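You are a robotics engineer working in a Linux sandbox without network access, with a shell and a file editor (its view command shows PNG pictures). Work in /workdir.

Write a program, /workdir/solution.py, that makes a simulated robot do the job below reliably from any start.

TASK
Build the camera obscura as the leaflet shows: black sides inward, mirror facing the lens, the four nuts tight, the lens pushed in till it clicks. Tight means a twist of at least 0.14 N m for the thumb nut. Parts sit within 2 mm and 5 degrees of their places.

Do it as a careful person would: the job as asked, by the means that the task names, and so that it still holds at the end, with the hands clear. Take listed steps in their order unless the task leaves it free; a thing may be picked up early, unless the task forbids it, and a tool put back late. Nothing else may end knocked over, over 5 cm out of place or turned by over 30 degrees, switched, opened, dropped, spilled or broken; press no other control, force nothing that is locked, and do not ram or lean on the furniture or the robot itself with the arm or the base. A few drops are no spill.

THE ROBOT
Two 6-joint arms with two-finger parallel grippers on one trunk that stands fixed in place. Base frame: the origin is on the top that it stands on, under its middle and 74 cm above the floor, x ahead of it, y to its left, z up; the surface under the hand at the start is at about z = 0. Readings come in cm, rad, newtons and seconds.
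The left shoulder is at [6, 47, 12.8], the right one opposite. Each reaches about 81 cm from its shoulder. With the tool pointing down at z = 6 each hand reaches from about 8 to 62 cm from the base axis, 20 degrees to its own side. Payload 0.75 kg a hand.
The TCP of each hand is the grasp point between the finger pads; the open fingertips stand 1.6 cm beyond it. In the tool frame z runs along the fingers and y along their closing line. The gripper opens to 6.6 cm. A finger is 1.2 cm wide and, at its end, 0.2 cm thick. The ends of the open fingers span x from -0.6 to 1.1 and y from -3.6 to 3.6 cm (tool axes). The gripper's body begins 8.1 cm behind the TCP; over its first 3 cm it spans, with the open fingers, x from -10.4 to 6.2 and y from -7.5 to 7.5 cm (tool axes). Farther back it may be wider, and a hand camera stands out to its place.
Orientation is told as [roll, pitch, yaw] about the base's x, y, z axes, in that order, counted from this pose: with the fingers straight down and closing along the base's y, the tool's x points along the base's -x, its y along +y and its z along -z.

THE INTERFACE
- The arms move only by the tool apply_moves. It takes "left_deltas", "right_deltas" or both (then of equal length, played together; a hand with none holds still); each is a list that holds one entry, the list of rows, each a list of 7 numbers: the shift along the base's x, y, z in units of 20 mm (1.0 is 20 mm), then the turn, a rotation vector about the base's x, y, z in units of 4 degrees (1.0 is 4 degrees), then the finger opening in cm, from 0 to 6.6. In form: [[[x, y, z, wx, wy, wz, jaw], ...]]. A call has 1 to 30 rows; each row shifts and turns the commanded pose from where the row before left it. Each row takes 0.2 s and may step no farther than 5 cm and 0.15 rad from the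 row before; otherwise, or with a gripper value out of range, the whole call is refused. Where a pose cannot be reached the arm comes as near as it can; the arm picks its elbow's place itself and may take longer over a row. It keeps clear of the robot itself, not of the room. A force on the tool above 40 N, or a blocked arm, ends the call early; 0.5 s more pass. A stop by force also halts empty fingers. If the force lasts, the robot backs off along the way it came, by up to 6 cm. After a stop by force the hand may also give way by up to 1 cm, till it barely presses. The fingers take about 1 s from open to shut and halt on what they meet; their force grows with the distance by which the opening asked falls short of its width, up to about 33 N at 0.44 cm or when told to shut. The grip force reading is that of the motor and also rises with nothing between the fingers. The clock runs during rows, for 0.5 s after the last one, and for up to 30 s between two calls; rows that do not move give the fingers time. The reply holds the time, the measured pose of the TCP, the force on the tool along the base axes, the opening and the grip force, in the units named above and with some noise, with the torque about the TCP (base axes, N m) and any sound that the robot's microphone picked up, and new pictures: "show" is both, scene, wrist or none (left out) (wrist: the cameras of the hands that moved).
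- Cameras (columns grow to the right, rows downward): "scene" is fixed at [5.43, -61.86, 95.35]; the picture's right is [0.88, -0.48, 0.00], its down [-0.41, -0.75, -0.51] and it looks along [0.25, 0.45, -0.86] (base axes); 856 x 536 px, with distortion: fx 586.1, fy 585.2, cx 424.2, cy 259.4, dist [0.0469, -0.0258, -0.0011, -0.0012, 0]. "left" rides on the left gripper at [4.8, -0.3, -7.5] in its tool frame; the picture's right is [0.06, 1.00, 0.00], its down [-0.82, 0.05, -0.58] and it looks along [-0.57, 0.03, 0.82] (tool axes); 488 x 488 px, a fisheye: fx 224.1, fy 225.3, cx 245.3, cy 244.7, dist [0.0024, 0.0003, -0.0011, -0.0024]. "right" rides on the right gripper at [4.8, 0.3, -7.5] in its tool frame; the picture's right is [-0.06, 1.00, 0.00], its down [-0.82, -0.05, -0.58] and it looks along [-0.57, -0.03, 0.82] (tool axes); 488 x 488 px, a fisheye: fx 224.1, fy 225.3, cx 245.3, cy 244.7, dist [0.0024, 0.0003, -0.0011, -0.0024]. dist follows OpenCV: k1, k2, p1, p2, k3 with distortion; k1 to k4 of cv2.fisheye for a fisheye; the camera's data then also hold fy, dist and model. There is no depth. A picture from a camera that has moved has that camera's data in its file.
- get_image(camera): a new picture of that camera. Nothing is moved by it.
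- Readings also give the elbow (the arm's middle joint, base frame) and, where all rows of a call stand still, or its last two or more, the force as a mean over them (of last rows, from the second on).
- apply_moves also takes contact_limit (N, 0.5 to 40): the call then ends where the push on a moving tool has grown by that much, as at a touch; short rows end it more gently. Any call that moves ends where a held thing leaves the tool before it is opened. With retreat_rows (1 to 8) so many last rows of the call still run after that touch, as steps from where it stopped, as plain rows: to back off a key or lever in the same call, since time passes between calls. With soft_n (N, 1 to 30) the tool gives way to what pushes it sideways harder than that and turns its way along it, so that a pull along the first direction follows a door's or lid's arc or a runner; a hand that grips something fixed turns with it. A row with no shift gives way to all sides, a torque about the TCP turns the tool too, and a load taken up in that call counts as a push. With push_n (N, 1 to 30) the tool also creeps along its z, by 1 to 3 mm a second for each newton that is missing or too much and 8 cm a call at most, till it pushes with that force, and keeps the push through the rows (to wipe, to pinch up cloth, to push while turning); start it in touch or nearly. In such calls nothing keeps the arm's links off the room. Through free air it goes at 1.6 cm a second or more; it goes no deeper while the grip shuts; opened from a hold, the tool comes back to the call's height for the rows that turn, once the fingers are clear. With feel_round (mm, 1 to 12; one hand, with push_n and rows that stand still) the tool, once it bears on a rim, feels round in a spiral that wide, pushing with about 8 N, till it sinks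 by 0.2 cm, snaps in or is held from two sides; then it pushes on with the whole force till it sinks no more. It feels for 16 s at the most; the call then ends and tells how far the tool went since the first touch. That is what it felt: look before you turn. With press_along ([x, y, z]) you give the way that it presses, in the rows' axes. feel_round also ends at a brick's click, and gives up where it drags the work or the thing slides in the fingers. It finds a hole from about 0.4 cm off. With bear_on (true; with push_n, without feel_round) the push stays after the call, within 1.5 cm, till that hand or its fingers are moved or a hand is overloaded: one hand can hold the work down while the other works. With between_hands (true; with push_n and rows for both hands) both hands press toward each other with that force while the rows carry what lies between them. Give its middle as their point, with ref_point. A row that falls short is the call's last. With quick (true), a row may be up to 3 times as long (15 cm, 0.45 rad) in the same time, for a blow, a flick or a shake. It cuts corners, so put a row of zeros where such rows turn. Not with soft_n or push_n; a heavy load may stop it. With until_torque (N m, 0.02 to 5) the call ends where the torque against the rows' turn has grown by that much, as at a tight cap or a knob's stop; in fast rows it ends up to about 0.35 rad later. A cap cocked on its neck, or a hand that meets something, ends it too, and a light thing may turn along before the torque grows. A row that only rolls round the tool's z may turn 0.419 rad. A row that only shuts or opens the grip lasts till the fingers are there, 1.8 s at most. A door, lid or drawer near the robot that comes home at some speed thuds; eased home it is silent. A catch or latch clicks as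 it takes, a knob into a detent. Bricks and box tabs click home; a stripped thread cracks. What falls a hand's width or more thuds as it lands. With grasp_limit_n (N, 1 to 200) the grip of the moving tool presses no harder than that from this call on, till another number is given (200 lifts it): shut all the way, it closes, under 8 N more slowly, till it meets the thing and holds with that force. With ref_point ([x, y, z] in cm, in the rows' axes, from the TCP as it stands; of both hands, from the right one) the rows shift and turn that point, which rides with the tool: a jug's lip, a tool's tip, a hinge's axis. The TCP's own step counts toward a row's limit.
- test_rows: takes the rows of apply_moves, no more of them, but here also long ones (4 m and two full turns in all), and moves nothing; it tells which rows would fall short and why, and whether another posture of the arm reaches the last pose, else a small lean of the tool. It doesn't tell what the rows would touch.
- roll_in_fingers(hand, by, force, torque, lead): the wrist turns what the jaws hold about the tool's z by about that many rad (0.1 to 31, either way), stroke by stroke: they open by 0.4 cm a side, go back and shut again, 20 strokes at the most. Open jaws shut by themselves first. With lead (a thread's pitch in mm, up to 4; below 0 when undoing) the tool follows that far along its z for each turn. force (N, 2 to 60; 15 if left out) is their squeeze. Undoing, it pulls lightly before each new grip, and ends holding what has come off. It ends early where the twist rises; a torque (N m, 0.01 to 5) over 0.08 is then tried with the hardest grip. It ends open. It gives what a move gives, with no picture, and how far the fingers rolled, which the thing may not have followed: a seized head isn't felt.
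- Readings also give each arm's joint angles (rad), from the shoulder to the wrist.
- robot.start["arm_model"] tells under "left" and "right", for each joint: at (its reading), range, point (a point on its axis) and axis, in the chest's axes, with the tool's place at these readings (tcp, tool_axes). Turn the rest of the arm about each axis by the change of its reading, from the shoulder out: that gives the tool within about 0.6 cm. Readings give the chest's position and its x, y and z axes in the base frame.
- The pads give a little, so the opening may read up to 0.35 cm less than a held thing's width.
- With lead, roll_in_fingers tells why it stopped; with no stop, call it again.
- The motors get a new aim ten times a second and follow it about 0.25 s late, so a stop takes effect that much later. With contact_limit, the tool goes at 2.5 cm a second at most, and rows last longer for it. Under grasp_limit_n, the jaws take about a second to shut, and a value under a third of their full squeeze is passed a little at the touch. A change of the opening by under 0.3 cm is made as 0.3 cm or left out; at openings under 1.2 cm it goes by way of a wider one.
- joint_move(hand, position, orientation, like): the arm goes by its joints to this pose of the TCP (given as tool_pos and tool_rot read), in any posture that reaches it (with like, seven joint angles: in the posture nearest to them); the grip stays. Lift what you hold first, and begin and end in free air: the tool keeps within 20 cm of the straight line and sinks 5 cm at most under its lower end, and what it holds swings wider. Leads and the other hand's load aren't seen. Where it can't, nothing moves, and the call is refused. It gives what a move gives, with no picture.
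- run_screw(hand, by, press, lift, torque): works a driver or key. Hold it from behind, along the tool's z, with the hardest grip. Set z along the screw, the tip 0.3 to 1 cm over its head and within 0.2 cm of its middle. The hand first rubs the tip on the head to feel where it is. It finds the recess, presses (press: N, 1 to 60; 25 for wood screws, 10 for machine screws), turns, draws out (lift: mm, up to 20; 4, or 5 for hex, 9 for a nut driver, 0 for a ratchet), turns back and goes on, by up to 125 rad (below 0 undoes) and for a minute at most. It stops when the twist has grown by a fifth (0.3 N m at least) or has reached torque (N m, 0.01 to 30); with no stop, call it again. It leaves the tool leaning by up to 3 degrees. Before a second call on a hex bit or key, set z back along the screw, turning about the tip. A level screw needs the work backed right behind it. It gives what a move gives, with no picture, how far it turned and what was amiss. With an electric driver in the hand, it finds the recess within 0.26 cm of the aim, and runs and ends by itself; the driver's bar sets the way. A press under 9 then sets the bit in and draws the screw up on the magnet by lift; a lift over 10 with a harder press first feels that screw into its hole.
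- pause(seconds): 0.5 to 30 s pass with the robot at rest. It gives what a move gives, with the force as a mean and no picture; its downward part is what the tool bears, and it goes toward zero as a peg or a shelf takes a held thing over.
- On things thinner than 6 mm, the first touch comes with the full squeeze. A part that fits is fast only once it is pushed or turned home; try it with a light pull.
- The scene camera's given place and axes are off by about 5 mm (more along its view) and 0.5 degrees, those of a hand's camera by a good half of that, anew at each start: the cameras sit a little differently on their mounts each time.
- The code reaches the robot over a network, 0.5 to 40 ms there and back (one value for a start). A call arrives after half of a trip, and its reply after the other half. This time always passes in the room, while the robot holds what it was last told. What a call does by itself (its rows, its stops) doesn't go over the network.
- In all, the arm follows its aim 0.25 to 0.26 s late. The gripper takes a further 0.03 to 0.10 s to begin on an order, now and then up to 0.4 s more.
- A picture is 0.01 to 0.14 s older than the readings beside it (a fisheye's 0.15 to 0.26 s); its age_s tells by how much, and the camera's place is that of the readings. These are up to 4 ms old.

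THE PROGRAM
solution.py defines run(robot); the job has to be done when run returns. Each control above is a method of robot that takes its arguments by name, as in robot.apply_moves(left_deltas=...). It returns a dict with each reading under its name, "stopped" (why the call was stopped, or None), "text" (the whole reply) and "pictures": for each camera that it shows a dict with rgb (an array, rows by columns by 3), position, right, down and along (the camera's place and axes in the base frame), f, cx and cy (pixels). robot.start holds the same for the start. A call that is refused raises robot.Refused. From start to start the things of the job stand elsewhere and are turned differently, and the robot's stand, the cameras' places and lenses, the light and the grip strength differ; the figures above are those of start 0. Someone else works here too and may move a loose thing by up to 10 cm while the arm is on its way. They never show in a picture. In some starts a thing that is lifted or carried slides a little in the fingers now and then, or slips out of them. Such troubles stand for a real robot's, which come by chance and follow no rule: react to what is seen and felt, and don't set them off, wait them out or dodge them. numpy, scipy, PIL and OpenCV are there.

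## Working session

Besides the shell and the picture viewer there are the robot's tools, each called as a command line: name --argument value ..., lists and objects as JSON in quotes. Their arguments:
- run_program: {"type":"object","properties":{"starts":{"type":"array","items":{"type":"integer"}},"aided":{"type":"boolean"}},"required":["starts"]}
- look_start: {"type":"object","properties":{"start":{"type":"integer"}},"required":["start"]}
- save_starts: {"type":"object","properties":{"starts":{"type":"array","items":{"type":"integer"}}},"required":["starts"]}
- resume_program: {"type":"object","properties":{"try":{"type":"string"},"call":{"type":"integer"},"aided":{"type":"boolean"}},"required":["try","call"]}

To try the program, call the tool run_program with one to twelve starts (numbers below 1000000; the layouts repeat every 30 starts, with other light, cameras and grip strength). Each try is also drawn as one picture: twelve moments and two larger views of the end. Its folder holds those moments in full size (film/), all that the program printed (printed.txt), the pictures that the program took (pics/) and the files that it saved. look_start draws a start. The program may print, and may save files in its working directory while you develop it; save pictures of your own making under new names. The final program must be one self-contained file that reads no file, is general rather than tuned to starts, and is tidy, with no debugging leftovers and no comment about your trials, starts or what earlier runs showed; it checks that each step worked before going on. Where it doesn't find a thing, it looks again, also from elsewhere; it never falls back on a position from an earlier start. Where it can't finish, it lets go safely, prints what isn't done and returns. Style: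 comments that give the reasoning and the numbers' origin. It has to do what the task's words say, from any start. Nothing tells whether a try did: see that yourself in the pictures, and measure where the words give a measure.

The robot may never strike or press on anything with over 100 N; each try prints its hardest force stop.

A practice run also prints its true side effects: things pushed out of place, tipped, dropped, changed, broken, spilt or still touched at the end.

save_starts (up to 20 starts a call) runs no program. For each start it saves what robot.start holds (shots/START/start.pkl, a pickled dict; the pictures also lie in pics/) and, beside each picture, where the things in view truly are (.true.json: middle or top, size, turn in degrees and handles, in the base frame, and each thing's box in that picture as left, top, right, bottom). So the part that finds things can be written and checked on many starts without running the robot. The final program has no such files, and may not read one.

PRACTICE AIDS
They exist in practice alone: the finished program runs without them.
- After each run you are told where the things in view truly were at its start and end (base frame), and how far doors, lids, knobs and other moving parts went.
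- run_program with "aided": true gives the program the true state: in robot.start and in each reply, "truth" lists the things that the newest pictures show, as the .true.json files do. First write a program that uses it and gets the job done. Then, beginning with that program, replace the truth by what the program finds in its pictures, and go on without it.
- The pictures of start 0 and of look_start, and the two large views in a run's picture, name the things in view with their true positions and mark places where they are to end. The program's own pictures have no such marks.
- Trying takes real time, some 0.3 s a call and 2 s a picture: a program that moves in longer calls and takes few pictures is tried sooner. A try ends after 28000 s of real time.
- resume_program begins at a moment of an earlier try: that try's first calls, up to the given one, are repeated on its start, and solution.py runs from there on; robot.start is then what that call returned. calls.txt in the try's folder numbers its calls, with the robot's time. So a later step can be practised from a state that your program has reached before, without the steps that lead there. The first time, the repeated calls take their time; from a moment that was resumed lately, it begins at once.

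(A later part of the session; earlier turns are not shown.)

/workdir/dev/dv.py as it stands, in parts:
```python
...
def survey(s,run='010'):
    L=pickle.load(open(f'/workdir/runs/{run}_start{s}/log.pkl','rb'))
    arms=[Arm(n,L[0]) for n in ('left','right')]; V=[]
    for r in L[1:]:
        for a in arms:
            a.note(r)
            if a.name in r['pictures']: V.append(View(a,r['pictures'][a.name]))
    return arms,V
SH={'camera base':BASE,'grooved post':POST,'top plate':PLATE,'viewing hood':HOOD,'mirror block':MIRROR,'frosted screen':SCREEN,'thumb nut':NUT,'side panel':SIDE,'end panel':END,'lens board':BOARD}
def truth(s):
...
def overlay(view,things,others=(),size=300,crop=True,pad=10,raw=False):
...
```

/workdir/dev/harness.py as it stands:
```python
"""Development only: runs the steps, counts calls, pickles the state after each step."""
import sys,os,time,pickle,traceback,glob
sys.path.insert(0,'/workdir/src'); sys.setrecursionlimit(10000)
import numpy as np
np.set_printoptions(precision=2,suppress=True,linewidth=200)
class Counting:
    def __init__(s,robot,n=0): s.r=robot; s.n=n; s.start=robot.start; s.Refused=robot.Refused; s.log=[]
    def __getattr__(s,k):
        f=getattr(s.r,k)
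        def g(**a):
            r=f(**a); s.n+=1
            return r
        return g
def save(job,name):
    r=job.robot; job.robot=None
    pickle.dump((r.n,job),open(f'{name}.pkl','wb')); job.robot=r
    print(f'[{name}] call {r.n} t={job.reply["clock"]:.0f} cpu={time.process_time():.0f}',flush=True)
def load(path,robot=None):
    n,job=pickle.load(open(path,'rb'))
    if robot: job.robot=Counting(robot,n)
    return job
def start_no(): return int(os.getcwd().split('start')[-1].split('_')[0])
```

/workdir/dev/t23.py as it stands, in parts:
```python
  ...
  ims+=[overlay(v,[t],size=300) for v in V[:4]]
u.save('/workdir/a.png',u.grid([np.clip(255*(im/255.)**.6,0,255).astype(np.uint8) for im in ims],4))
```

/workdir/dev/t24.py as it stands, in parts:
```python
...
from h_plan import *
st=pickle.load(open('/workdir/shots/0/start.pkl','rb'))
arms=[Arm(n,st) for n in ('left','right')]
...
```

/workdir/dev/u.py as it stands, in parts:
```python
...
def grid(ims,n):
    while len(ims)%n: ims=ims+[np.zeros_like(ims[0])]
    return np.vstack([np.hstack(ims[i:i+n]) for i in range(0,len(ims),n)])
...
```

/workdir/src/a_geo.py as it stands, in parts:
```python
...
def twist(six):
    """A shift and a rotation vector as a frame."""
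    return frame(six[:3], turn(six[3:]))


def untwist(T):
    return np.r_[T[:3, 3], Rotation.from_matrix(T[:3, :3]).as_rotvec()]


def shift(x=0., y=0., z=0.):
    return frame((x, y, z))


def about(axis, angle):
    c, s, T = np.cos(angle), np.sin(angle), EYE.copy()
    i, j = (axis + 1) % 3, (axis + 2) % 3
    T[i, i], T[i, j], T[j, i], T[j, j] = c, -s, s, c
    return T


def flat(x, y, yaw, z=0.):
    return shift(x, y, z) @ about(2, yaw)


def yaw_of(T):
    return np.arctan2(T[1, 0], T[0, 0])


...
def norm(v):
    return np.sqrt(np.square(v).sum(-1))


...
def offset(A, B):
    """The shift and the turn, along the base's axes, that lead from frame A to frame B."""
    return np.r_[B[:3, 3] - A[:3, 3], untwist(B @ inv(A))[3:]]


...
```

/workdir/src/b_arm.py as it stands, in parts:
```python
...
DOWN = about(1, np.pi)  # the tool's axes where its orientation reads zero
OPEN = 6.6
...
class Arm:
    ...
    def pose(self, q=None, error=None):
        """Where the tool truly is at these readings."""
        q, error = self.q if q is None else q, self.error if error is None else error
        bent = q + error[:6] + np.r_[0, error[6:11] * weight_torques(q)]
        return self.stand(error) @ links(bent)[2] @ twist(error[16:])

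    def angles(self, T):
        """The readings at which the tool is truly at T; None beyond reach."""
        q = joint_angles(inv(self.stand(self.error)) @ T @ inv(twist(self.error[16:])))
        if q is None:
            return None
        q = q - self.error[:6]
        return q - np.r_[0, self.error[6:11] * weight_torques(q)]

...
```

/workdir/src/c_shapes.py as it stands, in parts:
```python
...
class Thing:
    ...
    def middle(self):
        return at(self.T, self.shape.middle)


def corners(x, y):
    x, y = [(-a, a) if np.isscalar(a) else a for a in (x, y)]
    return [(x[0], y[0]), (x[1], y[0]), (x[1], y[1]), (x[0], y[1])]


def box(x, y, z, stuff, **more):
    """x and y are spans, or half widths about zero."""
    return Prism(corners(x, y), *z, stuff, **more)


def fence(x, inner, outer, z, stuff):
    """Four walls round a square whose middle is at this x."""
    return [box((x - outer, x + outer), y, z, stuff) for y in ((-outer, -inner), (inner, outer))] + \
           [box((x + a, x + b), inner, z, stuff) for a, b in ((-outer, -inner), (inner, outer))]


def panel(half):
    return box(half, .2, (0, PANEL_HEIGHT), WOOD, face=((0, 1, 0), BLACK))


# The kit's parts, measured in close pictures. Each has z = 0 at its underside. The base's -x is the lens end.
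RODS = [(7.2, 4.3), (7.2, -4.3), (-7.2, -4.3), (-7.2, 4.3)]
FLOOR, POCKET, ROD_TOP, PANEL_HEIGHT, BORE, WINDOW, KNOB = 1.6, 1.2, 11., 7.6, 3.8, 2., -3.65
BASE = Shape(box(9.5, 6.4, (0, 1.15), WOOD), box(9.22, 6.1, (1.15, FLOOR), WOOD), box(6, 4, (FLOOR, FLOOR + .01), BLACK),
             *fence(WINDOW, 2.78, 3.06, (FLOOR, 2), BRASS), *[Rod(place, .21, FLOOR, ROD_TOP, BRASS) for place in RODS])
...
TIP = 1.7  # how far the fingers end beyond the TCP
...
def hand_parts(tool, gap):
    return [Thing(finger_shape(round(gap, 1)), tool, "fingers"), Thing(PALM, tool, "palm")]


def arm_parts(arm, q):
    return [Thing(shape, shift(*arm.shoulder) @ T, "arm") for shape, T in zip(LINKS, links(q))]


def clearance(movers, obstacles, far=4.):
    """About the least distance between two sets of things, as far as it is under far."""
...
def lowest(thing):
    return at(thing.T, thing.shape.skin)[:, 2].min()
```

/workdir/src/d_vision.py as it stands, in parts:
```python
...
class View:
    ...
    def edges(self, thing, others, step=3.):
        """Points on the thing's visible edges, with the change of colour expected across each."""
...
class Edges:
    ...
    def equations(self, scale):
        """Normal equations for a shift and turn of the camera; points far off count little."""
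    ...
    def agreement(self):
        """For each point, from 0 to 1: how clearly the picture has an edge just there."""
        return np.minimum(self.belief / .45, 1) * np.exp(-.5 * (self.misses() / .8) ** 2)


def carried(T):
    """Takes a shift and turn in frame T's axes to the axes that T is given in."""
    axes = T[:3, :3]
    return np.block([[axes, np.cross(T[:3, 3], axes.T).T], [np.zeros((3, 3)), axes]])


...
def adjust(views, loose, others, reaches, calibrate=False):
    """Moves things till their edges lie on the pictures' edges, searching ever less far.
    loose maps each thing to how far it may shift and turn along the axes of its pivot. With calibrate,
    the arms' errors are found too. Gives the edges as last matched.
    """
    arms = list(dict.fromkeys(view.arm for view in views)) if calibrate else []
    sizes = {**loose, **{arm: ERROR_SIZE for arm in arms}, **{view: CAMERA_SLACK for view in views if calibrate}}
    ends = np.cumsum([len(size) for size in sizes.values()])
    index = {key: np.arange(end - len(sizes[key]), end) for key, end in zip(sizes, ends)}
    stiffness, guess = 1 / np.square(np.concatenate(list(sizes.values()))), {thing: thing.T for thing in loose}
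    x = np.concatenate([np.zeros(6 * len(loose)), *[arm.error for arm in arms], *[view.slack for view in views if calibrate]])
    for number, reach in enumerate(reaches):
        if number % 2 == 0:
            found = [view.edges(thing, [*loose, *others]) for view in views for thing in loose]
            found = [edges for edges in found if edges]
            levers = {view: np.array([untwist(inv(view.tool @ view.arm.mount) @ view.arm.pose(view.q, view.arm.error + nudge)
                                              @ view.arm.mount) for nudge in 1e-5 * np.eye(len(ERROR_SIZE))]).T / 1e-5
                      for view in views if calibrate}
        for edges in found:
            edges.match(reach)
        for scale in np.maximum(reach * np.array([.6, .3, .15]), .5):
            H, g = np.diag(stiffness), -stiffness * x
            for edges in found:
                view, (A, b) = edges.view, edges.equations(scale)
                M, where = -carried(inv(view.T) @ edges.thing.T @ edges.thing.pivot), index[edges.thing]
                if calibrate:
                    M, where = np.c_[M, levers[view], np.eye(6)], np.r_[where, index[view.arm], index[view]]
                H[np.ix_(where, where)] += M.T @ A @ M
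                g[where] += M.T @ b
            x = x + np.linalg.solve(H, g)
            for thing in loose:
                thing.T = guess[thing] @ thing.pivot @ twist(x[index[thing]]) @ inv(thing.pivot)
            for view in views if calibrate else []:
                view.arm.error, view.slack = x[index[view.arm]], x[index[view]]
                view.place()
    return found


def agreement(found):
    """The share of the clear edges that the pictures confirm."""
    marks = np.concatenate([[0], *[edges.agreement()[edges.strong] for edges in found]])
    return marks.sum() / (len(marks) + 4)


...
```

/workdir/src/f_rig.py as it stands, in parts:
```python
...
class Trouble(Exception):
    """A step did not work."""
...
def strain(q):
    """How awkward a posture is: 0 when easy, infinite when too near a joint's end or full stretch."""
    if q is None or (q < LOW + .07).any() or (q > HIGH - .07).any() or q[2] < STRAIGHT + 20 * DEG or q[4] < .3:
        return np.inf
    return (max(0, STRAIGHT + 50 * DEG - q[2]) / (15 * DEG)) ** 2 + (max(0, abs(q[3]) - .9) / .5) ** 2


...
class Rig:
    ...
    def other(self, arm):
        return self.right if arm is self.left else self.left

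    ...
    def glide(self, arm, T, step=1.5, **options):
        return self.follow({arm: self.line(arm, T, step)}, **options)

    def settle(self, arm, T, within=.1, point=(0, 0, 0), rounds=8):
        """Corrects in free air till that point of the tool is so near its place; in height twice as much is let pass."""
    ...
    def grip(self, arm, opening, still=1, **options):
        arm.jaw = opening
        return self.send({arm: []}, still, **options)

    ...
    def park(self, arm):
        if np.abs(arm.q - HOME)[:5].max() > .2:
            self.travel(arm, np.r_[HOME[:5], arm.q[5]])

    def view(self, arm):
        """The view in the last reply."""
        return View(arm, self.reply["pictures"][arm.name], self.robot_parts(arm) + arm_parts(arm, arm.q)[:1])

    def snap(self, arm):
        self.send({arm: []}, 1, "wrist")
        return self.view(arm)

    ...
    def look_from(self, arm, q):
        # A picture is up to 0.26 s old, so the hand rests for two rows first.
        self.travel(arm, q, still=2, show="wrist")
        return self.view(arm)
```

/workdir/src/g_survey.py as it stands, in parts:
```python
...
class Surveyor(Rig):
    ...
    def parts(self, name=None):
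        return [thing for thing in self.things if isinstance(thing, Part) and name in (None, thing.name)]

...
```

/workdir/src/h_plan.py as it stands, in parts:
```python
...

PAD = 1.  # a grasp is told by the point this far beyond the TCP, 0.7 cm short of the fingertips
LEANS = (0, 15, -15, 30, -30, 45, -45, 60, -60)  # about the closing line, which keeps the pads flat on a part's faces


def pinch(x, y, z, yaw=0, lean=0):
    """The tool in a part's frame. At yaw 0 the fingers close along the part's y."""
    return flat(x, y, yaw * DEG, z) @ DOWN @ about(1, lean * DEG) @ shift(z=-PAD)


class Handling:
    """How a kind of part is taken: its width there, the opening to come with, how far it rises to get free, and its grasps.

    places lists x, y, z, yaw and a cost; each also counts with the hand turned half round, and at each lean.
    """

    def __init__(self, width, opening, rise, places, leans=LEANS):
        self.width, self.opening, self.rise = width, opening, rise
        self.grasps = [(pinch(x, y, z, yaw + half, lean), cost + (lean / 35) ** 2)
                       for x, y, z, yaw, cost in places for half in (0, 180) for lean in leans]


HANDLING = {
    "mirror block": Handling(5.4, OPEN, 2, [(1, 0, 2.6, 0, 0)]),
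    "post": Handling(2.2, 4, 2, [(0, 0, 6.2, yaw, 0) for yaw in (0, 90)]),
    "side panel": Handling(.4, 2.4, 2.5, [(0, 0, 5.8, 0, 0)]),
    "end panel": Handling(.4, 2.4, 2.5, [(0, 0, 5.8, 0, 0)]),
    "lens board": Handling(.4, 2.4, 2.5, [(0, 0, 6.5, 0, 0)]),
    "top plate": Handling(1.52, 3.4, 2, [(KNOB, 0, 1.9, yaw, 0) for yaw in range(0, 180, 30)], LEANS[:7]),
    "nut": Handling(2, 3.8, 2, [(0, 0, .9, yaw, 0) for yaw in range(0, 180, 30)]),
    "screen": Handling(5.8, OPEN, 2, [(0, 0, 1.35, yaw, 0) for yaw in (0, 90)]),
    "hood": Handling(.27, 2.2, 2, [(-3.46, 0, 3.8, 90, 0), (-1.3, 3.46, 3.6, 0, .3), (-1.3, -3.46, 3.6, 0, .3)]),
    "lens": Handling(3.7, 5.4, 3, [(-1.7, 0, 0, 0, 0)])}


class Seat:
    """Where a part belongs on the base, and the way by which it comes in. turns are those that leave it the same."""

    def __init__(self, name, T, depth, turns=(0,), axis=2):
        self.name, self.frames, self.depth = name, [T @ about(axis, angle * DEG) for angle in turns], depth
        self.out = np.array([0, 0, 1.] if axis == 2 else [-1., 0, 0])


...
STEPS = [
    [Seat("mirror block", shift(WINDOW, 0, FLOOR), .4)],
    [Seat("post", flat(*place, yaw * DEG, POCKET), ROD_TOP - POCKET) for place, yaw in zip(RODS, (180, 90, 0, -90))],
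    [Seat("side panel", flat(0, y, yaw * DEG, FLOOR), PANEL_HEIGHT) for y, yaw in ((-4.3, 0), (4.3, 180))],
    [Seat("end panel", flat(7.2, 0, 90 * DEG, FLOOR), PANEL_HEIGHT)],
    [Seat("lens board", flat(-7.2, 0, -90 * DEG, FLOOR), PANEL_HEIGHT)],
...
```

```bash
cd /workdir; cat > dev/t25.py <<'E'
from dv import *
from h_plan import *
from scipy.sparse.csgraph import dijkstra
import scipy.sparse as sp
st=pickle.load(open('/workdir/shots/0/start.pkl','rb'))
arms=[Arm(n,st) for n in ('left','right')]
def cost(arm,T,G,away):
    t=T@G; qs=[arm.angles(t),arm.angles(shift(*away)@t)]
    c=max(map(strain,qs))
    return c if c==np.inf or abs(qs[0][5]-qs[1][5])<1 else np.inf
def stretch(arm,B,tool):
    w=B[...,:3,:3]@at(tool,(0,0,-HAND))+B[...,:3,3]-arm.shoulder
    u=np.hypot(ELBOW_OUT,UPPER_ARM)
    bend=np.arccos(np.clip(((w*w).sum(-1)-u*u-900)/(60*u),-1,1))
    return np.where(bend<24*DEG,99,(np.maximum(0,50*DEG-bend)/(15*DEG))**2)
NM={'frosted screen':'screen','viewing hood':'hood','grooved post':'post','thumb nut':'nut','camera base':'base'}
ims=[]
for s in range(30):
    th=truth(s)
    for t in th: t.name=NM.get(t.name,t.name)
    base=[t for t in th if t.name=='base'][0]
    N=14; xs=base.T[0,3]+np.arange(-N,N+1); ys=base.T[1,3]+np.arange(-N,N+1); yaws=yaw_of(base.T)+np.arange(-18,18)*10*DEG
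    B=np.array([flat(x,y,a) for a in yaws for y in ys for x in xs])
    total=0; each=[]
    for step in STEPS:
        for seat in step:
            H=HANDLING[seat.name]; best=np.full(len(B),99.)
            for arm in arms:
                for G,c in H.grasps:
                    if seat.name=='nut' and G[2,2]>-.99: continue
                    pk=0
                    if 'panel' in seat.name or 'board' in seat.name: pk=max(cost(arm,t.T,G,(0,0,H.rise)) for t in th if t.name==seat.name)
                    if seat.name=='lens' and arm.side>0: continue
                    if pk==np.inf: continue
                    for F in seat.frames[:1 if seat.name=='nut' else 4]:
                        best=np.minimum(best,c+pk+stretch(arm,B,shift(*seat.out*(seat.depth+1))@F@G))
                    if seat.name=='nut': break
            total=total+best; each.append(best)
    each=np.array(each)
    def freemap(obst):
        pts=np.vstack([at(t.T,t.shape.skin) for t in obst]); pts=pts[norm(pts[:,:2]-base.T[:2,3])<33][:,:2]
        pts=np.unique(np.round(pts*2)/2,axis=0)
        fr=[]
        for a in yaws:
            P=(pts[None]-B[:len(xs)*len(ys),None,:2,3])@about(2,a)[:2,:2]
            fr.append(norm(np.maximum(np.abs(P)-[9.5,6.4],0)).min(1))
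        return np.concatenate(fr)
    fixed=[Thing(MAST,EYE)]+[Thing(ARM_FOOT,shift(*a.shoulder[:2])) for a in arms]
    res=[]
    for obst in ([t for t in th if t is not base],[t for t in th if t is not base and t.name not in('nut','post')]):
        room=freemap(obst+fixed); i0=18*len(xs)*len(ys)+N*len(xs)+N
        ok=(room>=min(1,room[i0]-.01))&(B[:,0,3]<=max(base.T[0,3],34))
        idx=np.arange(len(B)).reshape(36,len(ys),len(xs)); a=[];b=[];w=[]
        for p,q,c in ((idx[:-1],idx[1:],1.5),(idx[:,:-1],idx[:,1:],1),(idx[:,:,:-1],idx[:,:,1:],1)):
            m=ok[p]&ok[q]; a+=[p[m]];b+=[q[m]];w+=[np.full(m.sum(),c)]
        d=dijkstra(sp.csr_matrix((np.concatenate(w),(np.concatenate(a),np.concatenate(b))),shape=(len(B),)*2),directed=False,indices=i0)
        k=(total+.25*d).argmin(); res.append(k)
        print(('%2d (%3.0f,%3.0f,%4.0f) c=%5.1f max %4.1f room %.1f'%(s,*base.T[:2,3],yaw_of(base.T)/DEG,total[i0],each[:,i0].max(),room[i0])) if len(res)==1 else '','-> (%3.0f,%3.0f,%4.0f) c=%5.1f max %4.1f d=%4.1f'%(*B[k][:2,3],yaw_of(B[k])/DEG,total[k],each[:,k].max(),d[k]),end='')
    print(flush=True)
    im=np.full((300,260,3),255,np.uint8)
    P=lambda p:np.round(np.c_[130-p[:,1]*3.2,250-p[:,0]*4*.8]).astype(np.int32)
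    for t in th+fixed: cv2.polylines(im,[cv2.convexHull(P(at(t.T,t.shape.skin)))],True,(0,0,0))
    for k,c in zip(res,((255,0,0),(0,160,0))):
        cv2.polylines(im,[P(at(B[k],[(-9.5,-6.4,0),(9.5,-6.4,0),(9.5,6.4,0),(-9.5,6.4,0),(-12,0,0)]))],True,c)
    cv2.putText(im,str(s),(5,70),0,.6,(0,0,255)); ims.append(im[50:270])
u.save('/workdir/a.png',u.grid(ims,6))
E
cd dev; time python t25.py
```

```text
 0 ( 25, -8,  -3) c=101.5 max 99.0 room 6.9 -> ( 23, -2,  -3) c=  1.7 max  1.3 d= 8.0 -> ( 23, -2,  -3) c=  1.7 max  1.3 d= 8.0
 1 ( 27,-12, -77) c= 10.4 max  5.0 room 3.4 -> ( 26,-12,-137) c=  4.1 max  1.9 d=10.0 -> ( 27,-12,-137) c=  4.2 max  1.9 d= 9.0
 2 ( 32, -1,-163) c=200.4 max 99.0 room 6.5 -> ( 26,  2, 177) c=  0.8 max  0.3 d=12.0 -> ( 26,  2, 177) c=  0.8 max  0.3 d=12.0
 3 ( 19, -2, -87) c=  5.6 max  5.2 room 2.8 -> ( 19, -2,-117) c=  1.1 max  0.7 d= 4.5 -> ( 19, -2,-117) c=  1.1 max  0.7 d= 4.5
 4 ( 24, 15,-135) c=  4.4 max  4.4 room 2.7 -> ( 24, 11,-135) c=  2.3 max  2.3 d= 4.0 -> ( 24, 11,-135) c=  2.3 max  2.3 d= 4.0
 5 ( 30, 14, -87) c=  3.9 max  3.9 room 4.6 -> ( 31, 14, -17) c=  0.3 max  0.2 d=11.5 -> ( 30, 14, -17) c=  0.2 max  0.1 d=10.5
 6 ( 21, 22,  61) c=  0.2 max  0.2 room 4.1 -> ( 21, 22,  61) c=  0.2 max  0.2 d= 0.0 -> ( 21, 22,  61) c=  0.2 max  0.2 d= 0.0
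 7 ( 30,-14, -16) c=  9.4 max  5.6 room 7.2 -> ( 25, -7,  -6) c=  2.8 max  1.3 d=13.5 -> ( 26, -7,  -6) c=  3.0 max  1.3 d=12.5
 8 ( 21, -7, -89) c= 99.8 max 99.0 room 2.0 -> ( 20, -7,-139) c=  1.6 max  0.7 d=12.5 -> ( 19, -7,-139) c=  1.6 max  0.7 d=11.5
 9 ( 35,-13, -13) c=102.7 max 99.0 room 5.2 -> ( 31,-12,   7) c=  4.7 max  1.8 d= 8.0 -> ( 31,-12,   7) c=  4.7 max  1.8 d= 8.0
10 ( 37, -1, -97) c=  9.7 max  3.1 room 2.3 -> ( 31,  1, -97) c=  3.4 max  1.7 d= 8.0 -> ( 31,  3, -97) c=  2.3 max  0.8 d=10.0
11 ( 26,  4,  -9) c=  0.8 max  0.2 room 6.7 -> ( 26,  4,  -9) c=  0.8 max  0.2 d= 0.0 -> ( 26,  4,  -9) c=  0.8 max  0.2 d= 0.0
12 ( 25, -6, -78) c=100.0 max 99.0 room 3.2 -> ( 24, -3,-118) c=  2.2 max  0.8 d=10.0 -> ( 24, -3,-118) c=  2.2 max  0.8 d=10.0
13 ( 16,-11,  -6) c=  3.1 max  0.8 room 3.0 -> ( 16, -8,  -6) c=  1.9 max  0.7 d= 3.0 -> ( 16, -8,  -6) c=  1.9 max  0.7 d= 3.0
14 ( 34, 10, -81) c=  4.6 max  2.6 room 4.6 -> ( 28, 10, -81) c=  2.0 max  1.8 d= 5.0 -> ( 28, 10, -81) c=  2.0 max  1.8 d= 5.0
15 ( 38,-11, -84) c=206.4 max 99.0 room 3.2 -> ( 35, -2, -94) c=  9.5 max  5.0 d=13.5 -> ( 28, -1,-104) c=  3.2 max  1.5 d=23.0
16 ( 34, -3, -88) c=101.8 max 99.0 room 2.2 -> ( 32,  2, -98) c=  2.8 max  1.1 d= 8.5 -> ( 31,  2, -98) c=  2.4 max  1.0 d= 9.5
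17 ( 32, -9, -93) c=106.7 max 99.0 room 4.1 -> ( 30, -7, -13) c=  5.7 max  2.0 d=16.0 -> ( 25,  0,-103) c=  1.8 max  0.9 d=17.5
18 ( 20,  9,   1) c=  0.0 max  0.0 room 1.7 -> ( 20,  9,   1) c=  0.0 max  0.0 d= 0.0 -> ( 20,  9,   1) c=  0.0 max  0.0 d= 0.0
19 ( 33, -1, -98) c=  4.9 max  2.2 room 3.7 -> ( 31,  2, -98) c=  2.5 max  1.0 d= 5.0 -> ( 31,  2, -98) c=  2.5 max  1.0 d= 5.0
20 ( 35, -8, -83) c=299.8 max 99.0 room 4.4 -> ( 32, -5, -23) c=  9.5 max  4.0 d=15.0 -> ( 22, -3,-113) c=  2.1 max  1.1 d=22.5
21 ( 17,  4,  94) c=  0.5 max  0.5 room 2.4 -> ( 17,  5,  94) c=  0.3 max  0.3 d= 1.0 -> ( 17,  5,  94) c=  0.3 max  0.3 d= 1.0
22 ( 16,  1,   0) c=  0.3 max  0.3 room 1.4 -> ( 16,  1,   0) c=  0.3 max  0.3 d= 0.0 -> ( 16,  1,   0) c=  0.3 max  0.3 d= 0.0
23 ( 25,-13,-177) c= 14.2 max  5.9 room 3.9 -> ( 24, -1, 173) c=  1.3 max  0.8 d=14.5 -> ( 24, -1, 173) c=  1.3 max  0.8 d=14.5
24 ( 18, -9,-102) c=  2.8 max  1.7 room 2.9 -> ( 18, -9,-102) c=  2.8 max  1.7 d= 0.0 -> ( 18, -9,-102) c=  2.8 max  1.7 d= 0.0
25 ( 31, -0, -88) c=  5.9 max  4.5 room 6.5 -> ( 31,  2, -98) c=  2.3 max  0.9 d= 4.5 -> ( 31,  2, -98) c=  2.3 max  0.9 d= 4.5
26 ( 36, -4, -82) c=104.3 max 99.0 room 2.3 -> ( 36,  2,-102) c=  5.5 max  1.5 d= 9.0 -> ( 27, -0,-102) c=  2.4 max  1.3 d=16.0
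27 ( 29, -8,-108) c=  9.0 max  3.9 room 2.4 -> ( 20, -5,-128) c=  2.1 max  0.9 d=15.0 -> ( 19, -4,-118) c=  1.8 max  0.9 d=15.5
28 ( 42,  2,  81) c=206.5 max 99.0 room 3.7 -> ( 33,  6,  61) c=  1.5 max  0.4 d=16.0 -> ( 32,  3,  81) c=  1.9 max  1.0 d=11.0
29 ( 34,-10,-102) c=203.5 max 99.0 room 2.5 -> ( 31,  0,-112) c=  4.2 max  1.8 d=14.5 -> ( 31,  0,-112) c=  4.2 max  1.8 d=14.5
real	2m17.863s
user	2m16.712s
sys	0m1.040s
```

View /workdir/a.png

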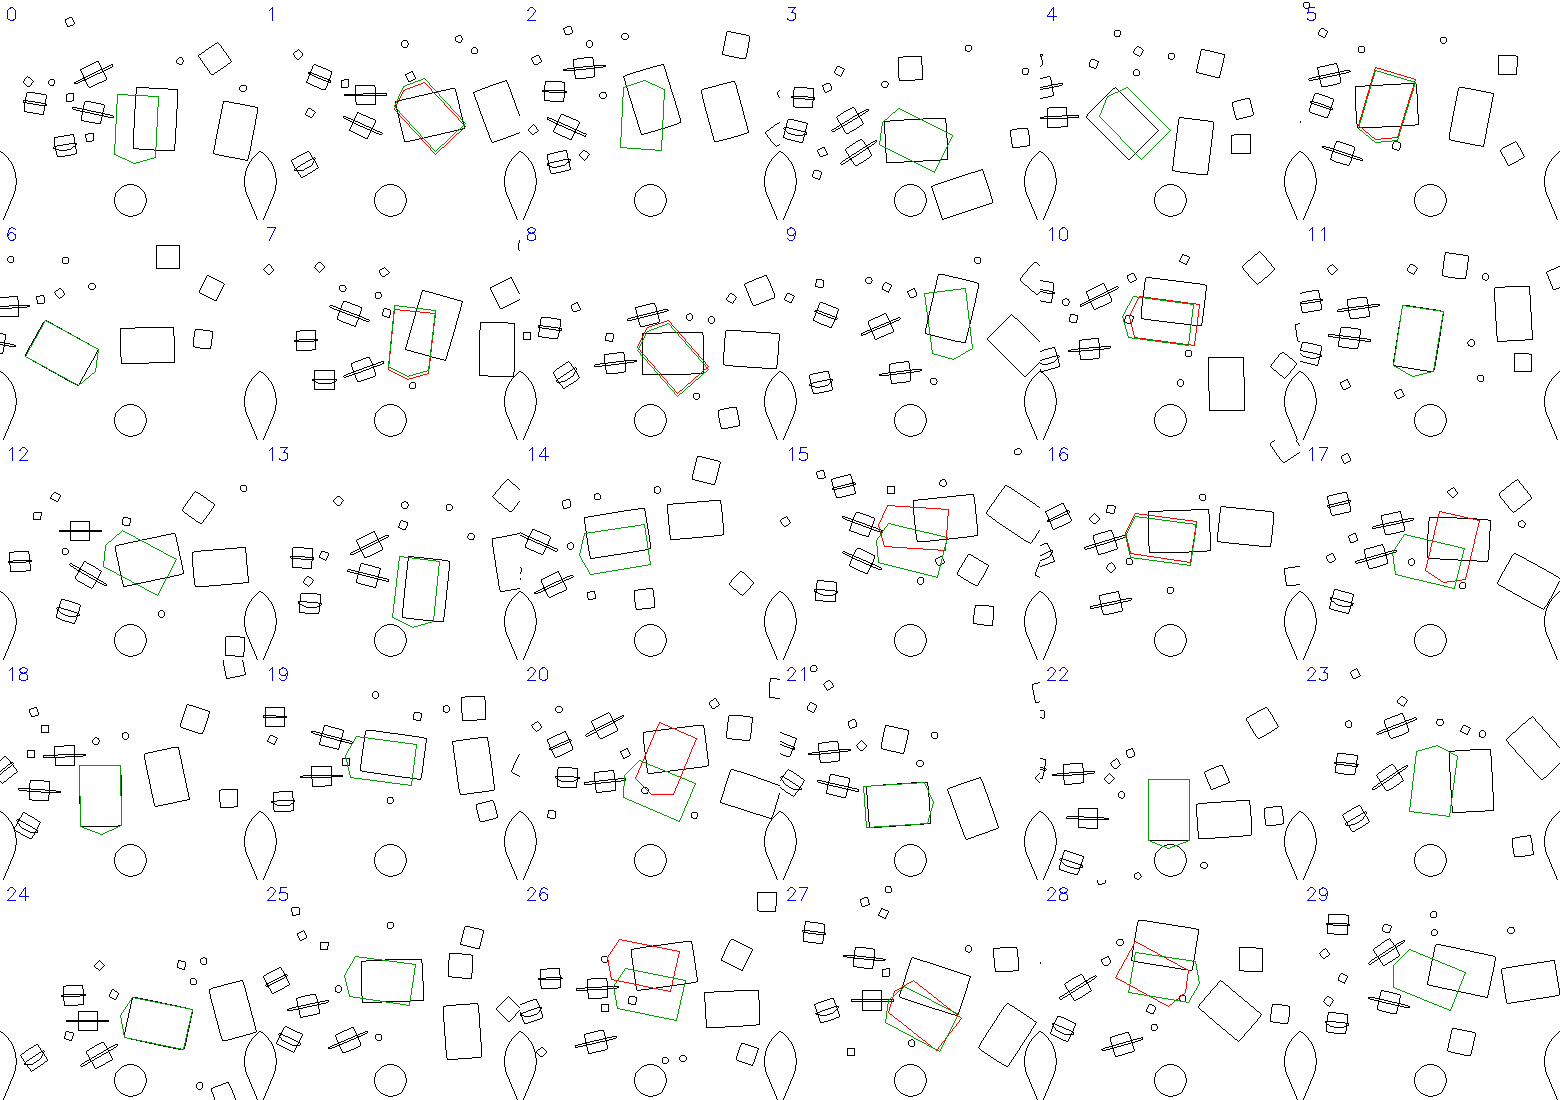

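```bash
cd /workdir; python - <<'E'
import re
p='src/d_vision.py'; s=open(p).read()
s=s.replace('''            found = [view.edges(thing, [*loose, *others]) for view in views for thing in loose]
''','''            found = [view.edges(member, [*owner, *others]) for view in views for member in owner]
''')
s=s.replace('''    x = np.concatenate([np.zeros(6 * len(loose))''','''    owner = {member: thing for thing in loose for member in thing.members}
    x = np.concatenate([np.zeros(6 * len(loose))''')
s=s.replace('''                view, (A, b) = edges.view, edges.equations(scale)
                M, where = -carried(inv(view.T) @ edges.thing.T @ edges.thing.pivot), index[edges.thing]
''','''                view, thing, (A, b) = edges.view, owner[edges.thing], edges.equations(scale)
                M, where = -carried(inv(view.T) @ thing.T @ thing.pivot), index[thing]
''')
s=s.replace('''                thing.T = guess[thing] @ thing.pivot @ twist(x[index[thing]]) @ inv(thing.pivot)
''','''                thing.put(guess[thing] @ thing.pivot @ twist(x[index[thing]]) @ inv(thing.pivot))
''')
open(p,'w').write(s)
p='src/c_shapes.py'; s=open(p).read()
s=s.replace('''        return at(self.T, self.shape.middle)

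''','''        return at(self.T, self.shape.middle)

    @property
    def members(self):
        return [self]

    def put(self, T):
        self.T = T


class Group:
    """Things that move as one, in the frame of the first."""
    pivot = EYE

    def __init__(self, *members):
        self.members = list(members)

    @property
    def T(self):
        return self.members[0].T

    def put(self, T):
        change = twist(untwist(T @ inv(self.T)))
        for member in self.members:
            member.T = change @ member.T

''')
open(p,'w').write(s)
p='src/h_plan.py'; s=open(p).read()
s=s.replace(s[s.index('PAD = 1.'):s.index('class Handling')],'''LEANS = (0, 15, -15, 30, -30, 45, -45, 60, -60)  # about the closing line, which keeps the pads flat on a part's faces


def pinch(x, y, z, yaw=0, lean=0):
    """The tool in a part's frame, its pads round x, y and its fingertips down to z. At yaw 0 they close along y."""
    tool = flat(x, y, yaw * DEG) @ DOWN @ about(1, lean * DEG) @ shift(z=-1)
    return shift(z=z - at(tool, [(-.23, 0, TIP), (.76, 0, TIP)])[:, 2].min()) @ tool


''')
s=s.replace(s[s.index('HANDLING = {'):s.index('class Seat')],'''HANDLING = {
    "mirror block": Handling(5.4, OPEN, 2, [(1, 0, 1.6, 0, 0)]),
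    "post": Handling(2.2, 4, 2, [(0, 0, 5.4, yaw, 0) for yaw in (0, 90)]),
    "side panel": Handling(.4, 2.4, 2.5, [(0, 0, 5.2, 0, 0)]),
    "end panel": Handling(.4, 2.4, 2.5, [(0, 0, 5.2, 0, 0)]),
    "lens board": Handling(.4, 2.4, 2.5, [(0, 0, 5.9, 0, 0)]),
    "top plate": Handling(1.52, 3.4, 2, [(KNOB, 0, 1.15, yaw, 0) for yaw in range(0, 180, 30)], LEANS[:7]),
    "nut": Handling(2, 3.8, 2, [(0, 0, .2, yaw, 0) for yaw in range(0, 180, 30)]),
    "screen": Handling(5.8, OPEN, 2, [(0, 0, .65, yaw, 0) for yaw in (0, 90)]),
    "hood": Handling(.27, 2.2, 2, [(-3.46, 0, 3.1, 90, 0), (-1.3, 3.46, 3, 0, .3), (-1.3, -3.46, 3, 0, .3)]),
    "lens": Handling(3.7, 5.4, 3, [(-1.7, 0, -.7, 0, 0)])}


''')
s=s.replace('''        self.width, self.opening, self.rise = width, opening, rise
''','''        self.width, self.opening, self.rise, self.loose = width, opening, rise, min(width + 1.3, OPEN)
''')
s+='''

class Goal:
    """A frame for a part, the way out from there till it is free, and the seat, if it is one."""

    def __init__(self, T, away, seat=None):
        self.T, self.away, self.seat = T, away, seat


class Planner(Surveyor):
    def goals(self, seats):
        return [Goal(self.base.T @ T, self.base.T[:3, :3] @ seat.out * (seat.depth + 1), seat) for seat in seats for T in seat.frames]

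    def stretch(self, arm, tool, away):
        """How awkward it is to have the tool there and to move it that far away."""
        near, far = arm.angles(tool), arm.angles(shift(*away) @ tool)
        cost = max(strain(near), strain(far))
        return cost + (abs(near[5]) > 2.8) if cost < np.inf and abs(near[5] - far[5]) < 1 else np.inf

    def tightness(self, arm, tool, gap, part, T):
        """What it costs to have the hand there, by how near it comes to things. The part lies at T."""
        fingers, palm = hand_parts(tool, gap)
        upper, fore = arm_parts(arm, arm.angles(tool))
        others = [thing for thing in self.things if thing is not part] + self.fixed
        loose = [thing for thing in others if thing not in self.built and thing.name != "stand"]
        room = min(clearance([palm, fore], others + [Thing(part.shape, T)], min(2, lowest(palm))), clearance([palm], [upper], 2),
                   clearance([fingers], loose, 2) + .3, 6 * clearance([fingers], others, .4))
        return (2 - room) ** 2 if room > .6 else np.inf

    def choices(self, part, T, goals):
        """Ways to carry the part from T to one of the goals, as (cost, arm, grasp, goal), not yet checked for room."""
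        handling, found = HANDLING[part.name], []
        for arm, (grasp, cost) in itertools.product(self.arms, handling.grasps):
            cost += self.stretch(arm, T @ grasp, (0, 0, handling.rise))
            for goal in goals if cost < np.inf else ():
                # A nut is run down by rolling the hand, so the fingers have to stand along its axis.
                if not (goal.seat and part.name == "nut" and grasp[2, 2] > -.999):
                    found.append((cost + self.stretch(arm, goal.T @ grasp, goal.away), arm, grasp, goal))
        return sorted((choice for choice in found if choice[0] < np.inf), key=lambda choice: choice[0])

    def plan(self, part, T, goals):
        """The easiest of those ways that has room for the hand at both ends."""
        handling, best, taking = HANDLING[part.name], (np.inf, None, None, None), {}
        for cost, arm, grasp, goal in self.choices(part, T, goals):
            if cost >= best[0] - .2:
                break
            if (arm, id(grasp)) not in taking:
                taking[arm, id(grasp)] = self.tightness(arm, T @ grasp, handling.opening, part, T)
            cost += taking[arm, id(grasp)]
            if cost < best[0]:
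                cost += self.tightness(arm, goal.T @ grasp, handling.loose, part, goal.T)
            if cost < best[0]:
                best = cost, arm, grasp, goal
        return best
'''
open(p,'w').write(s)
E
cat > dev/t26.py <<'E'
from dv import *
from h_plan import *
from harness import *
for s in (24,4,3):
    job=load(f'/workdir/runs/013_start{s}/survey.pkl'); job.__class__=Planner; job.built=[job.base]
    print('start',s)
    for step in STEPS:
        seats=list(step)
        for part in job.parts(step[0].name):
            t0=time.time(); c,arm,G,goal=job.plan(part,part.T,job.goals(seats))
            print(' ',part.name,part.T[:2,3],'cost %.1f'%c,arm and arm.name,G is not None and 'lean %.0f'%(np.arccos(-G[2,2])/DEG),'%.1fs'%(time.time()-t0))
            goal=goal or job.goals(seats)[0]
            part.T=goal.T; job.built.append(part); seats.remove(goal.seat)
E
cd dev; python t26.py
```

```text
start 24
  mirror block [ 27.15 -45.26] cost 0.0 right lean 0 0.0s
  post [26.32  5.41] cost 0.0 left lean 0 0.1s
  post [ 35.72 -15.94] cost 0.0 right lean 0 0.1s
  post [13.37 19.52] cost 0.4 left lean 15 0.1s
  post [35.5   9.89] cost 0.8 right lean 30 0.0s
  side panel [7.31 9.87] cost 0.3 right lean 15 0.0s
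  side panel [18.03 13.51] cost 1.9 left lean 30 0.0s
  end panel [26.14 18.08] cost 3.6 right lean 45 0.0s
  lens board [ 6.66 30.41] cost 0.2 left lean 15 0.0s
  top plate [ 21.25 -31.92] cost 0.0 right lean 0 0.1s
  nut [ 36.88 -22.88] cost 0.6 right lean 0 1.8s
  nut [ 30.41 -19.46] cost 0.6 right lean 0 0.6s
  nut [ 2.58 -9.6 ] cost inf None False 0.4s
  nut [ -2.26 -21.47] cost 0.6 right lean 0 0.5s
  screen [ -4.92 -28.9 ] cost 1.5 right lean 15 0.5s
  hood [ 22.31 -60.06] cost 0.2 right lean 15 0.1s
  lens [ 39.6  -42.66] cost 4.1 right lean 15 0.4s
start 4
  mirror block [ 29.32 -22.62] cost inf None False 0.1s
  post [43.64 24.1 ] cost 0.0 left lean 0 0.1s
  post [47.4  10.03] cost 0.2 left lean 15 0.1s
  post [52.57 60.62] cost 0.0 left lean 0 0.1s
  post [45.62 51.55] cost 0.0 left lean 0 0.1s
  side panel [36.22 40.35] cost 0.0 left lean 0 0.0s
  side panel [26.83 35.64] cost 0.0 left lean 0 0.1s
  end panel [45.47 43.78] cost 0.0 left lean 0 0.1s
  lens board [21.48 55.63] cost 0.2 left lean 15 0.1s
  top plate [17.52 -7.06] cost 0.2 left lean 0 0.3s
  nut [53.07 16.57] cost 1.1 left lean 0 0.8s
  nut [47.73 19.29] cost 0.6 left lean 0 2.7s
  nut [45.79 -0.41] cost inf None False 0.1s
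  nut [40.65 10.73] cost 0.7 left lean 0 0.6s
  screen [ 18.11 -21.95] cost 2.7 right lean 30 0.3s
  hood [ 43.47 -12.57] cost 3.1 right lean 30 0.1s
  lens [ 45.53 -26.59] cost inf None False 0.1s
start 3
  mirror block [ 19.47 -34.54] cost 1.8 right lean 0 0.1s
  post [ 8.27 29.38] cost 0.0 left lean 0 0.2s
  post [15.29 27.61] cost 0.0 left lean 0 0.1s
  post [35.58 26.04] cost 1.1 left lean 15 0.2s
  post [40.75 22.13] cost 0.7 left lean 30 0.1s
  side panel [25.2  18.89] cost 0.0 left lean 0 0.0s
  side panel [15.1  16.21] cost 0.7 left lean 15 0.0s
  end panel [32.51 33.6 ] cost inf None False 0.0s
  lens board [22.17 36.08] cost 0.0 left lean 0 0.0s
  top plate [  1.8  -16.22] cost 0.1 right lean 0 0.2s
  nut [36.5   7.78] cost 0.6 left lean 0 1.3s
  nut [ 35.02 -36.3 ] cost 0.6 right lean 0 1.2s
  nut [ 47.76 -18.42] cost 0.6 right lean 0 0.6s
  nut [ 40.25 -36.32] cost 2.8 right lean 0 0.9s
  screen [ 29.89 -50.17] cost 1.5 right lean 15 0.6s
  hood [41.52 -0.1 ] cost 0.2 right lean 15 0.2s
  lens [ 29.42 -36.02] cost inf None False 0.2s
```

```bash
cd /workdir; cat > src/i_hand.py <<'E'
from h_plan import *

# ---------------------------------------------------------------- taking and placing

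NEARBY = np.array([1, 1, .2, .005, .005, .1])  # how far a thing seen before may lie off in a new picture
IN_HAND = np.array([.3, .05, .3, .01, .08, .02])  # along the tool's axes: the fingers centre and square what they hold
FAR_OFF, CLOSE = (14, 10, 7, 4, 2.5, 1.5), (5, 3, 2, 1.5)  # how many pixels far edges are sought, round by round


class Hands(Planner):
    def refit(self, view, thing, play, reaches):
        """Fits a thing to one picture, and gives how well it then agrees."""
        arm = view.arm
        if arm.load and thing is not arm.load:
            arm.load.T = view.tool @ arm.hold
        others = [other for other in self.things + [arm.load] if other and other not in thing.members]
        return agreement(adjust([view], {thing: play}, others + list(view.robot), reaches))

    def see_load(self, view, reaches):
        """Measures how the part lies in the fingers."""
        arm = view.arm
        part, before = arm.load, arm.hold
        part.T, part.pivot = view.tool @ arm.hold, inv(arm.hold)
        fit = self.refit(view, part, IN_HAND, reaches)
        arm.hold, part.pivot = inv(view.tool) @ part.T, EYE
        self.show("hold %.2f" % fit, view, [part], untwist(arm.hold @ inv(before)))  # dev
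        return fit

    def see_part(self, view, part, reaches):
        before, fits = part.T, []
        for angle in (0, 90, 180, 270) if part.name == "post" else (0,):
            part.T = before @ about(2, angle * DEG)
            fits.append((self.refit(view, part, NEARBY, reaches), part.T))
        fit, part.T = max(fits, key=lambda entry: entry[0])
        self.show("part " + " ".join("%.2f" % f for f, _ in fits), view, [part], offset(before, part.T))  # dev
        return fit

    def see_build(self, view, reaches):
        build, before = Group(*self.built), self.base.T
        fit = self.refit(view, build, NEARBY, reaches)
        self.show("build %.2f" % fit, view, self.built, offset(before, self.base.T))  # dev
        return fit

    def take(self, part, goals):
        for _ in range(4):
            cost, arm, grasp, goal = self.plan(part, part.T, goals)
            if arm is None:
                raise Trouble("no grasp for the " + part.name)
            handling = HANDLING[part.name]
            self.park(self.other(arm))
            arm.jaw = handling.opening
            before = part.T
            self.see_part(self.look_from(arm, arm.angles(part.T @ grasp @ shift(z=-6))), part, FAR_OFF)
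            if norm(offset(before, part.T)[3:]) < .3:
                break
        print("  take", part.name, arm.name, "cost %.1f lean %.0f" % (cost, np.arccos(-grasp[2, 2]) / DEG))  # dev
        self.settle(arm, part.T @ grasp @ shift(z=-3), .2)
        self.see_part(self.snap(arm), part, CLOSE)
        tool = part.T @ grasp
        self.settle(arm, tool, .1, (0, 0, 1))
        self.tell("at grasp", arm, tool)  # dev
        self.grip(arm, 0)
        self.tell("shut", arm, tool)  # dev
        arm.load, arm.hold = part, inv(grasp)
        self.things.remove(part)
        self.glide(arm, shift(z=handling.rise + 1) @ arm.pose(), 1, still=2, show="wrist")
        self.see_load(self.view(arm), FAR_OFF)
        return arm, goal

    def aim_at(self, arm, seat, T):
        """Brings the held part to just before its seat; T is its frame on the base."""
        def tool(height):
            return self.base.T @ shift(*seat.out * height) @ T @ inv(arm.hold)

        view = self.look_from(arm, arm.angles(tool(seat.depth + 1.5)))
        self.see_load(view, FAR_OFF)
        self.see_build(view, FAR_OFF)
        self.settle(arm, tool(seat.depth + .5), .1, arm.hold[:3, 3])
        view = self.snap(arm)
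        self.see_load(view, CLOSE)
        self.see_build(view, CLOSE)
        self.settle(arm, tool(seat.depth + .3), .05, arm.hold[:3, 3])
        return tool

    def let_go(self, arm):
        part = arm.load
        part.T = arm.pose() @ arm.hold
        self.grip(arm, HANDLING[part.name].loose)
        arm.load = None
        self.things.append(part)
        self.glide(arm, arm.pose() @ shift(z=-5), still=2, show="wrist")
E
cat >> dev/harness.py <<'E'
class Debug:
    """mixed into the job while developing"""
    def tell(s,tag,arm,tool=None,point=None):
        from a_geo import offset,DEG,at,inv,frame
        r=s.reply; m=''
        if tool is not None:
            p=arm.hold[:3,3] if arm.load else (0,0,1)
            B=s.base.T[:3,:3] if arm.load else np.eye(3)
            m='off mm %s deg %s'%(np.round((at(arm.pose(),p)-at(tool,p))@B*10,1),np.round(offset(tool,arm.pose())[3:]@B/DEG,1))
        print(f'   {s.robot.n:3d} {tag} {m} F {r[arm.name+"_wrist_force"]} gap {arm.gap}',flush=True)
    def show(s,tag,view,things,six=None):
        import dv,u,cv2
        from a_geo import DEG
        print(f'   {s.robot.n:3d} {tag}','' if six is None else 'mm %s deg %s'%(np.round(six[:3]*10,1),np.round(six[3:]/DEG,1)),flush=True)
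        others=[t for t in s.things+[view.arm.load] if t and t not in things]
        im=dv.overlay(view,things,others,size=390); cv2.putText(im,f'{s.robot.n} {tag}',(3,14),0,.5,(255,0,255),1)
        k=len(glob.glob('dbg_*.png')); u.save(f'dbg_{k:03d}_{s.robot.n}.png',im)
E
cat > dev/dbg.py <<'E'
"""python dbg.py RUNDIR first last [per row]: montage of debug overlays by call number"""
import sys,glob,cv2,u,numpy as np
d=glob.glob('/workdir/runs/'+sys.argv[1]+'*')[0]; a,b=int(sys.argv[2]),int(sys.argv[3]); n=int(sys.argv[4]) if len(sys.argv)>4 else 4
fs=[f for f in sorted(glob.glob(d+'/dbg_*.png')) if a<=int(f[:-4].split('_')[-1])<=b]
cv2.imwrite('/workdir/a.png',u.grid([cv2.imread(f) for f in fs[:16]],n)); print(len(fs))
E
cat > solution.py <<'E'
import os; os.environ['OPENBLAS_NUM_THREADS']='1'
import sys; sys.path.insert(0,'/workdir/dev')
from harness import *
from i_hand import *
class J(Hands,Debug): pass
def run(robot):
    cv2.setNumThreads(1)
    job=load(f'/workdir/runs/013_start{start_no()}/survey.pkl',robot); job.__class__=J; job.built=[job.base]; job.views=job.judged=None
    for step in STEPS[:2]:
        seats=list(step)
        for part in job.parts(step[0].name)[:1]:
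            arm,goal=job.take(part,job.goals(seats)); seat=goal.seat
            T=seat.frames[0]
            tool=job.aim_at(arm,seat,T); job.tell('aimed',arm,tool(seat.depth+.3))
            job.__class__=Hands; job.cur=arm,seat,T; save(job,'aimed_'+part.name[:4]); job.__class__=J
            h=seat.depth+.3
            while h>-.3:
                h=max(h-(.8 if h>seat.depth-1 else 2),-.3)
                job.glide(arm,tool(h),.5,free=False); job.tell('down %.1f'%h,arm,tool(h))
                if (arm.pose()[2,3]-tool(h)[2,3])>.45 and h>0: return
            job.let_go(arm); job.built.append(part); seats.remove(seat)
            job.see_build(job.view(arm),CLOSE); job.see_part(job.view(arm),part,CLOSE); print(untwist(inv(job.base.T@T)@part.T))
E
```

```text
(no output)
```

resume_program --try "013_start24" --call 30

```text
start 24: the program ran to its end; ended at 234 s after 51 calls; force stops 0; side effects: obscura post0 is still touched; picture: runs/017_start24/film.png
truly, at the start (base frame, cm): camera base middle [17.8, -8.7, 5.5], turned -102.0 degrees; mirror block middle [27.6, -45.2, 3.1], turned -94.0 degrees; grooved post middle [26.8, 5.2, 4.0], turned 148.0 degrees; grooved post middle [36.1, -16.0, 4.0], turned 80.0 degrees; grooved post middle [13.9, 19.2, 4.0], turned -11.0 degrees; grooved post middle [35.9, 9.7, 4.0], turned -45.0 degrees; side panel middle [7.9, 9.7, 4.6], turned -60.0 degrees; side panel middle [18.5, 13.3, 4.6], turned -90.0 degrees; end panel middle [26.6, 17.8, 4.6], turned -88.0 degrees; lens board middle [6.7, 29.8, 4.6], turned -56.0 degrees; top plate middle [21.8, -31.9, 1.4], turned -165.0 degrees; frosted screen middle [-4.3, -29.0, 0.7], turned -68.0 degrees; viewing hood middle [22.8, -59.9,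 2.8], turned -81.0 degrees; thumb nut middle [37.3, -22.9, 0.6], turned 71.0 degrees; thumb nut middle [-1.7, -21.6, 0.6], turned 85.0 degrees; thumb nut middle [30.9, -19.6, 0.6], turned -100.0 degrees
truly, at the end (base frame, cm): camera base middle [17.8, -8.7, 5.5], turned -102.0 degrees; mirror block middle [17.4, -10.5, 5.2], turned -102.0 degrees; grooved post middle [15.2, -1.0, 15.0], turned -102.0 degrees; grooved post middle [36.1, -16.0, 4.0], turned 80.0 degrees; grooved post middle [13.9, 19.2, 4.0], turned -11.0 degrees; grooved post middle [35.9, 9.7, 4.0], turned -45.0 degrees; side panel middle [7.9, 9.7, 4.6], turned -60.0 degrees; side panel middle [18.5, 13.3, 4.6], turned -90.0 degrees; end panel middle [26.6, 17.8, 4.6], turned -88.0 degrees; lens board middle [6.7, 29.8, 4.6], turned -56.0 degrees; top plate middle [21.8, -31.9, 1.4], turned -165.0 degrees; frosted screen middle [-4.3, -29.0, 0.7], turned -68.0 degrees; viewing hood middle [22.8, -59.9, 2.8], turned -81.0 degrees; thumb nut middle [37.3, -22.9, 0.6], turned 71.0 degrees; thumb nut middle [-1.7, -21.6, 0.6], turned 85.0 degrees; thumb nut middle [30.9, -19.6, 0.6], turned -100.0 degrees
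    32 part 0.86 mm [-0.9  1.1  0. ] deg [-0.3  0.   0.6]
  take mirror block right cost 0.0 lean 0
    34 part 0.79 mm [-0.3 -0.1 -0.1] deg [-0.4 -0.  -0.1]
    40 at grasp off mm [-0.2 -0.5 -0.3] deg [-0.2 -0.   0.1] F [4.1, 1.5, -3.7] gap 6.61
    41 shut off mm [ 0.1 -0.5  0.1] deg [-0.1 -0.2 -0. ] F [2.9, 1.0, 0.3] gap 5.28
    42 hold 0.88 mm [-0.1 -0.2 -0. ] deg [ 0.2 -0.2  0.2]
    43 hold 0.53 mm [ 2.6 -0.1 -2.4] deg [-0.1  1.7 -0.2]
    43 build 0.75 mm [-0.3 -0.3  0.6] deg [ 0.2 -0.1 -0. ]
    46 hold 0.18 mm [ 0.9 -0.3 -1.3] deg [-0.1  0.2 -0. ]
    46 build 0.76 mm [-0.1  0.2  0.2] deg [ 0.  -0.1  0.1]
    54 aimed off mm [ 0.5 -0.1 -0.1] deg [-0.1 -0.1 -0. ] F [0.2, -2.3, -1.3] gap 5.28
[aimed_mirr] call 54 t=189 cpu=2
    55 down -0.1 off mm [ 0.  -0.1  5.5] deg [ 0.1  0.1 -0.1] F [0.2, -3.6, 22.3] gap 5.28
    56 down -0.3 off mm [ 0.  -0.1  7.5] deg [ 0.1  0.1 -0.1] F [-2.0, -8.0, 23.1] gap 5.28
    58 build 0.79 mm [ 0.3  0.2 -0.2] deg [ 0.  -0.1 -0.1]
    58 part 0.26 mm [-0.  -0.3 -1.1] deg [-0.2  0.   0. ]
[ 0.04 -0.01  0.34  0.   -0.   -0.  ]
    60 part 0.74 0.82 0.74 0.64 mm [-0.   0.6  0.3] deg [-0.4  0.2 90.4]
    61 part 0.80 0.67 0.61 0.68 mm [-0.5  0.3  0.2] deg [-0.1 -0.  -0.2]
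  take post left cost 0.0 lean 0
    63 part 0.76 0.71 0.62 0.71 mm [ 0.1 -0.2  0. ] deg [ 0. -0. -0.]
    65 at grasp off mm [-0.2  0.7 -1. ] deg [-0.  -0.   0.1] F [2.0, -0.5, 3.2] gap 3.99
    66 shut off mm [-1.1  0.9 -1.9] deg [0.1 0.1 0.1] F [1.2, -2.6, 6.9] gap 2.1
    67 hold 0.80 mm [ 0.3  0.1 -2.5] deg [0.9 0.  0.1]
    69 hold 0.73 mm [-0.5 -0.1  1.7] deg [-0.5  0.4  0.5]
    69 build 0.82 mm [ 1.   1.2 -0.7] deg [-0.1  0.1  0.1]
    71 hold 0.74 mm [-0.1  0.   0.1] deg [-0.   0.   0.1]
    71 build 0.82 mm [-0.6  0.2 -0.1] deg [ 0.   0.1 -0.1]
    79 aimed off mm [-0.5 -1.5  1.6] deg [-0.1 -0.2 -0.3] F [-2.9, 9.5, -3.1] gap 2.1
[aimed_post] call 79 t=232 cpu=4
    80 down 9.3 off mm [2.5 0.5 3.3] deg [ 0.2 -0.5 -0.1] F [0.8, -5.4, 16.6] gap 2.1
    81 down 8.5 off mm [ 3.2  1.2 11.4] deg [ 0.8 -1.4 -0. ] F [0.9, -5.5, 16.1] gap 2.1
```

```bash
cd /workdir/dev; python dbg.py 017 34 71
```

```text
16
```

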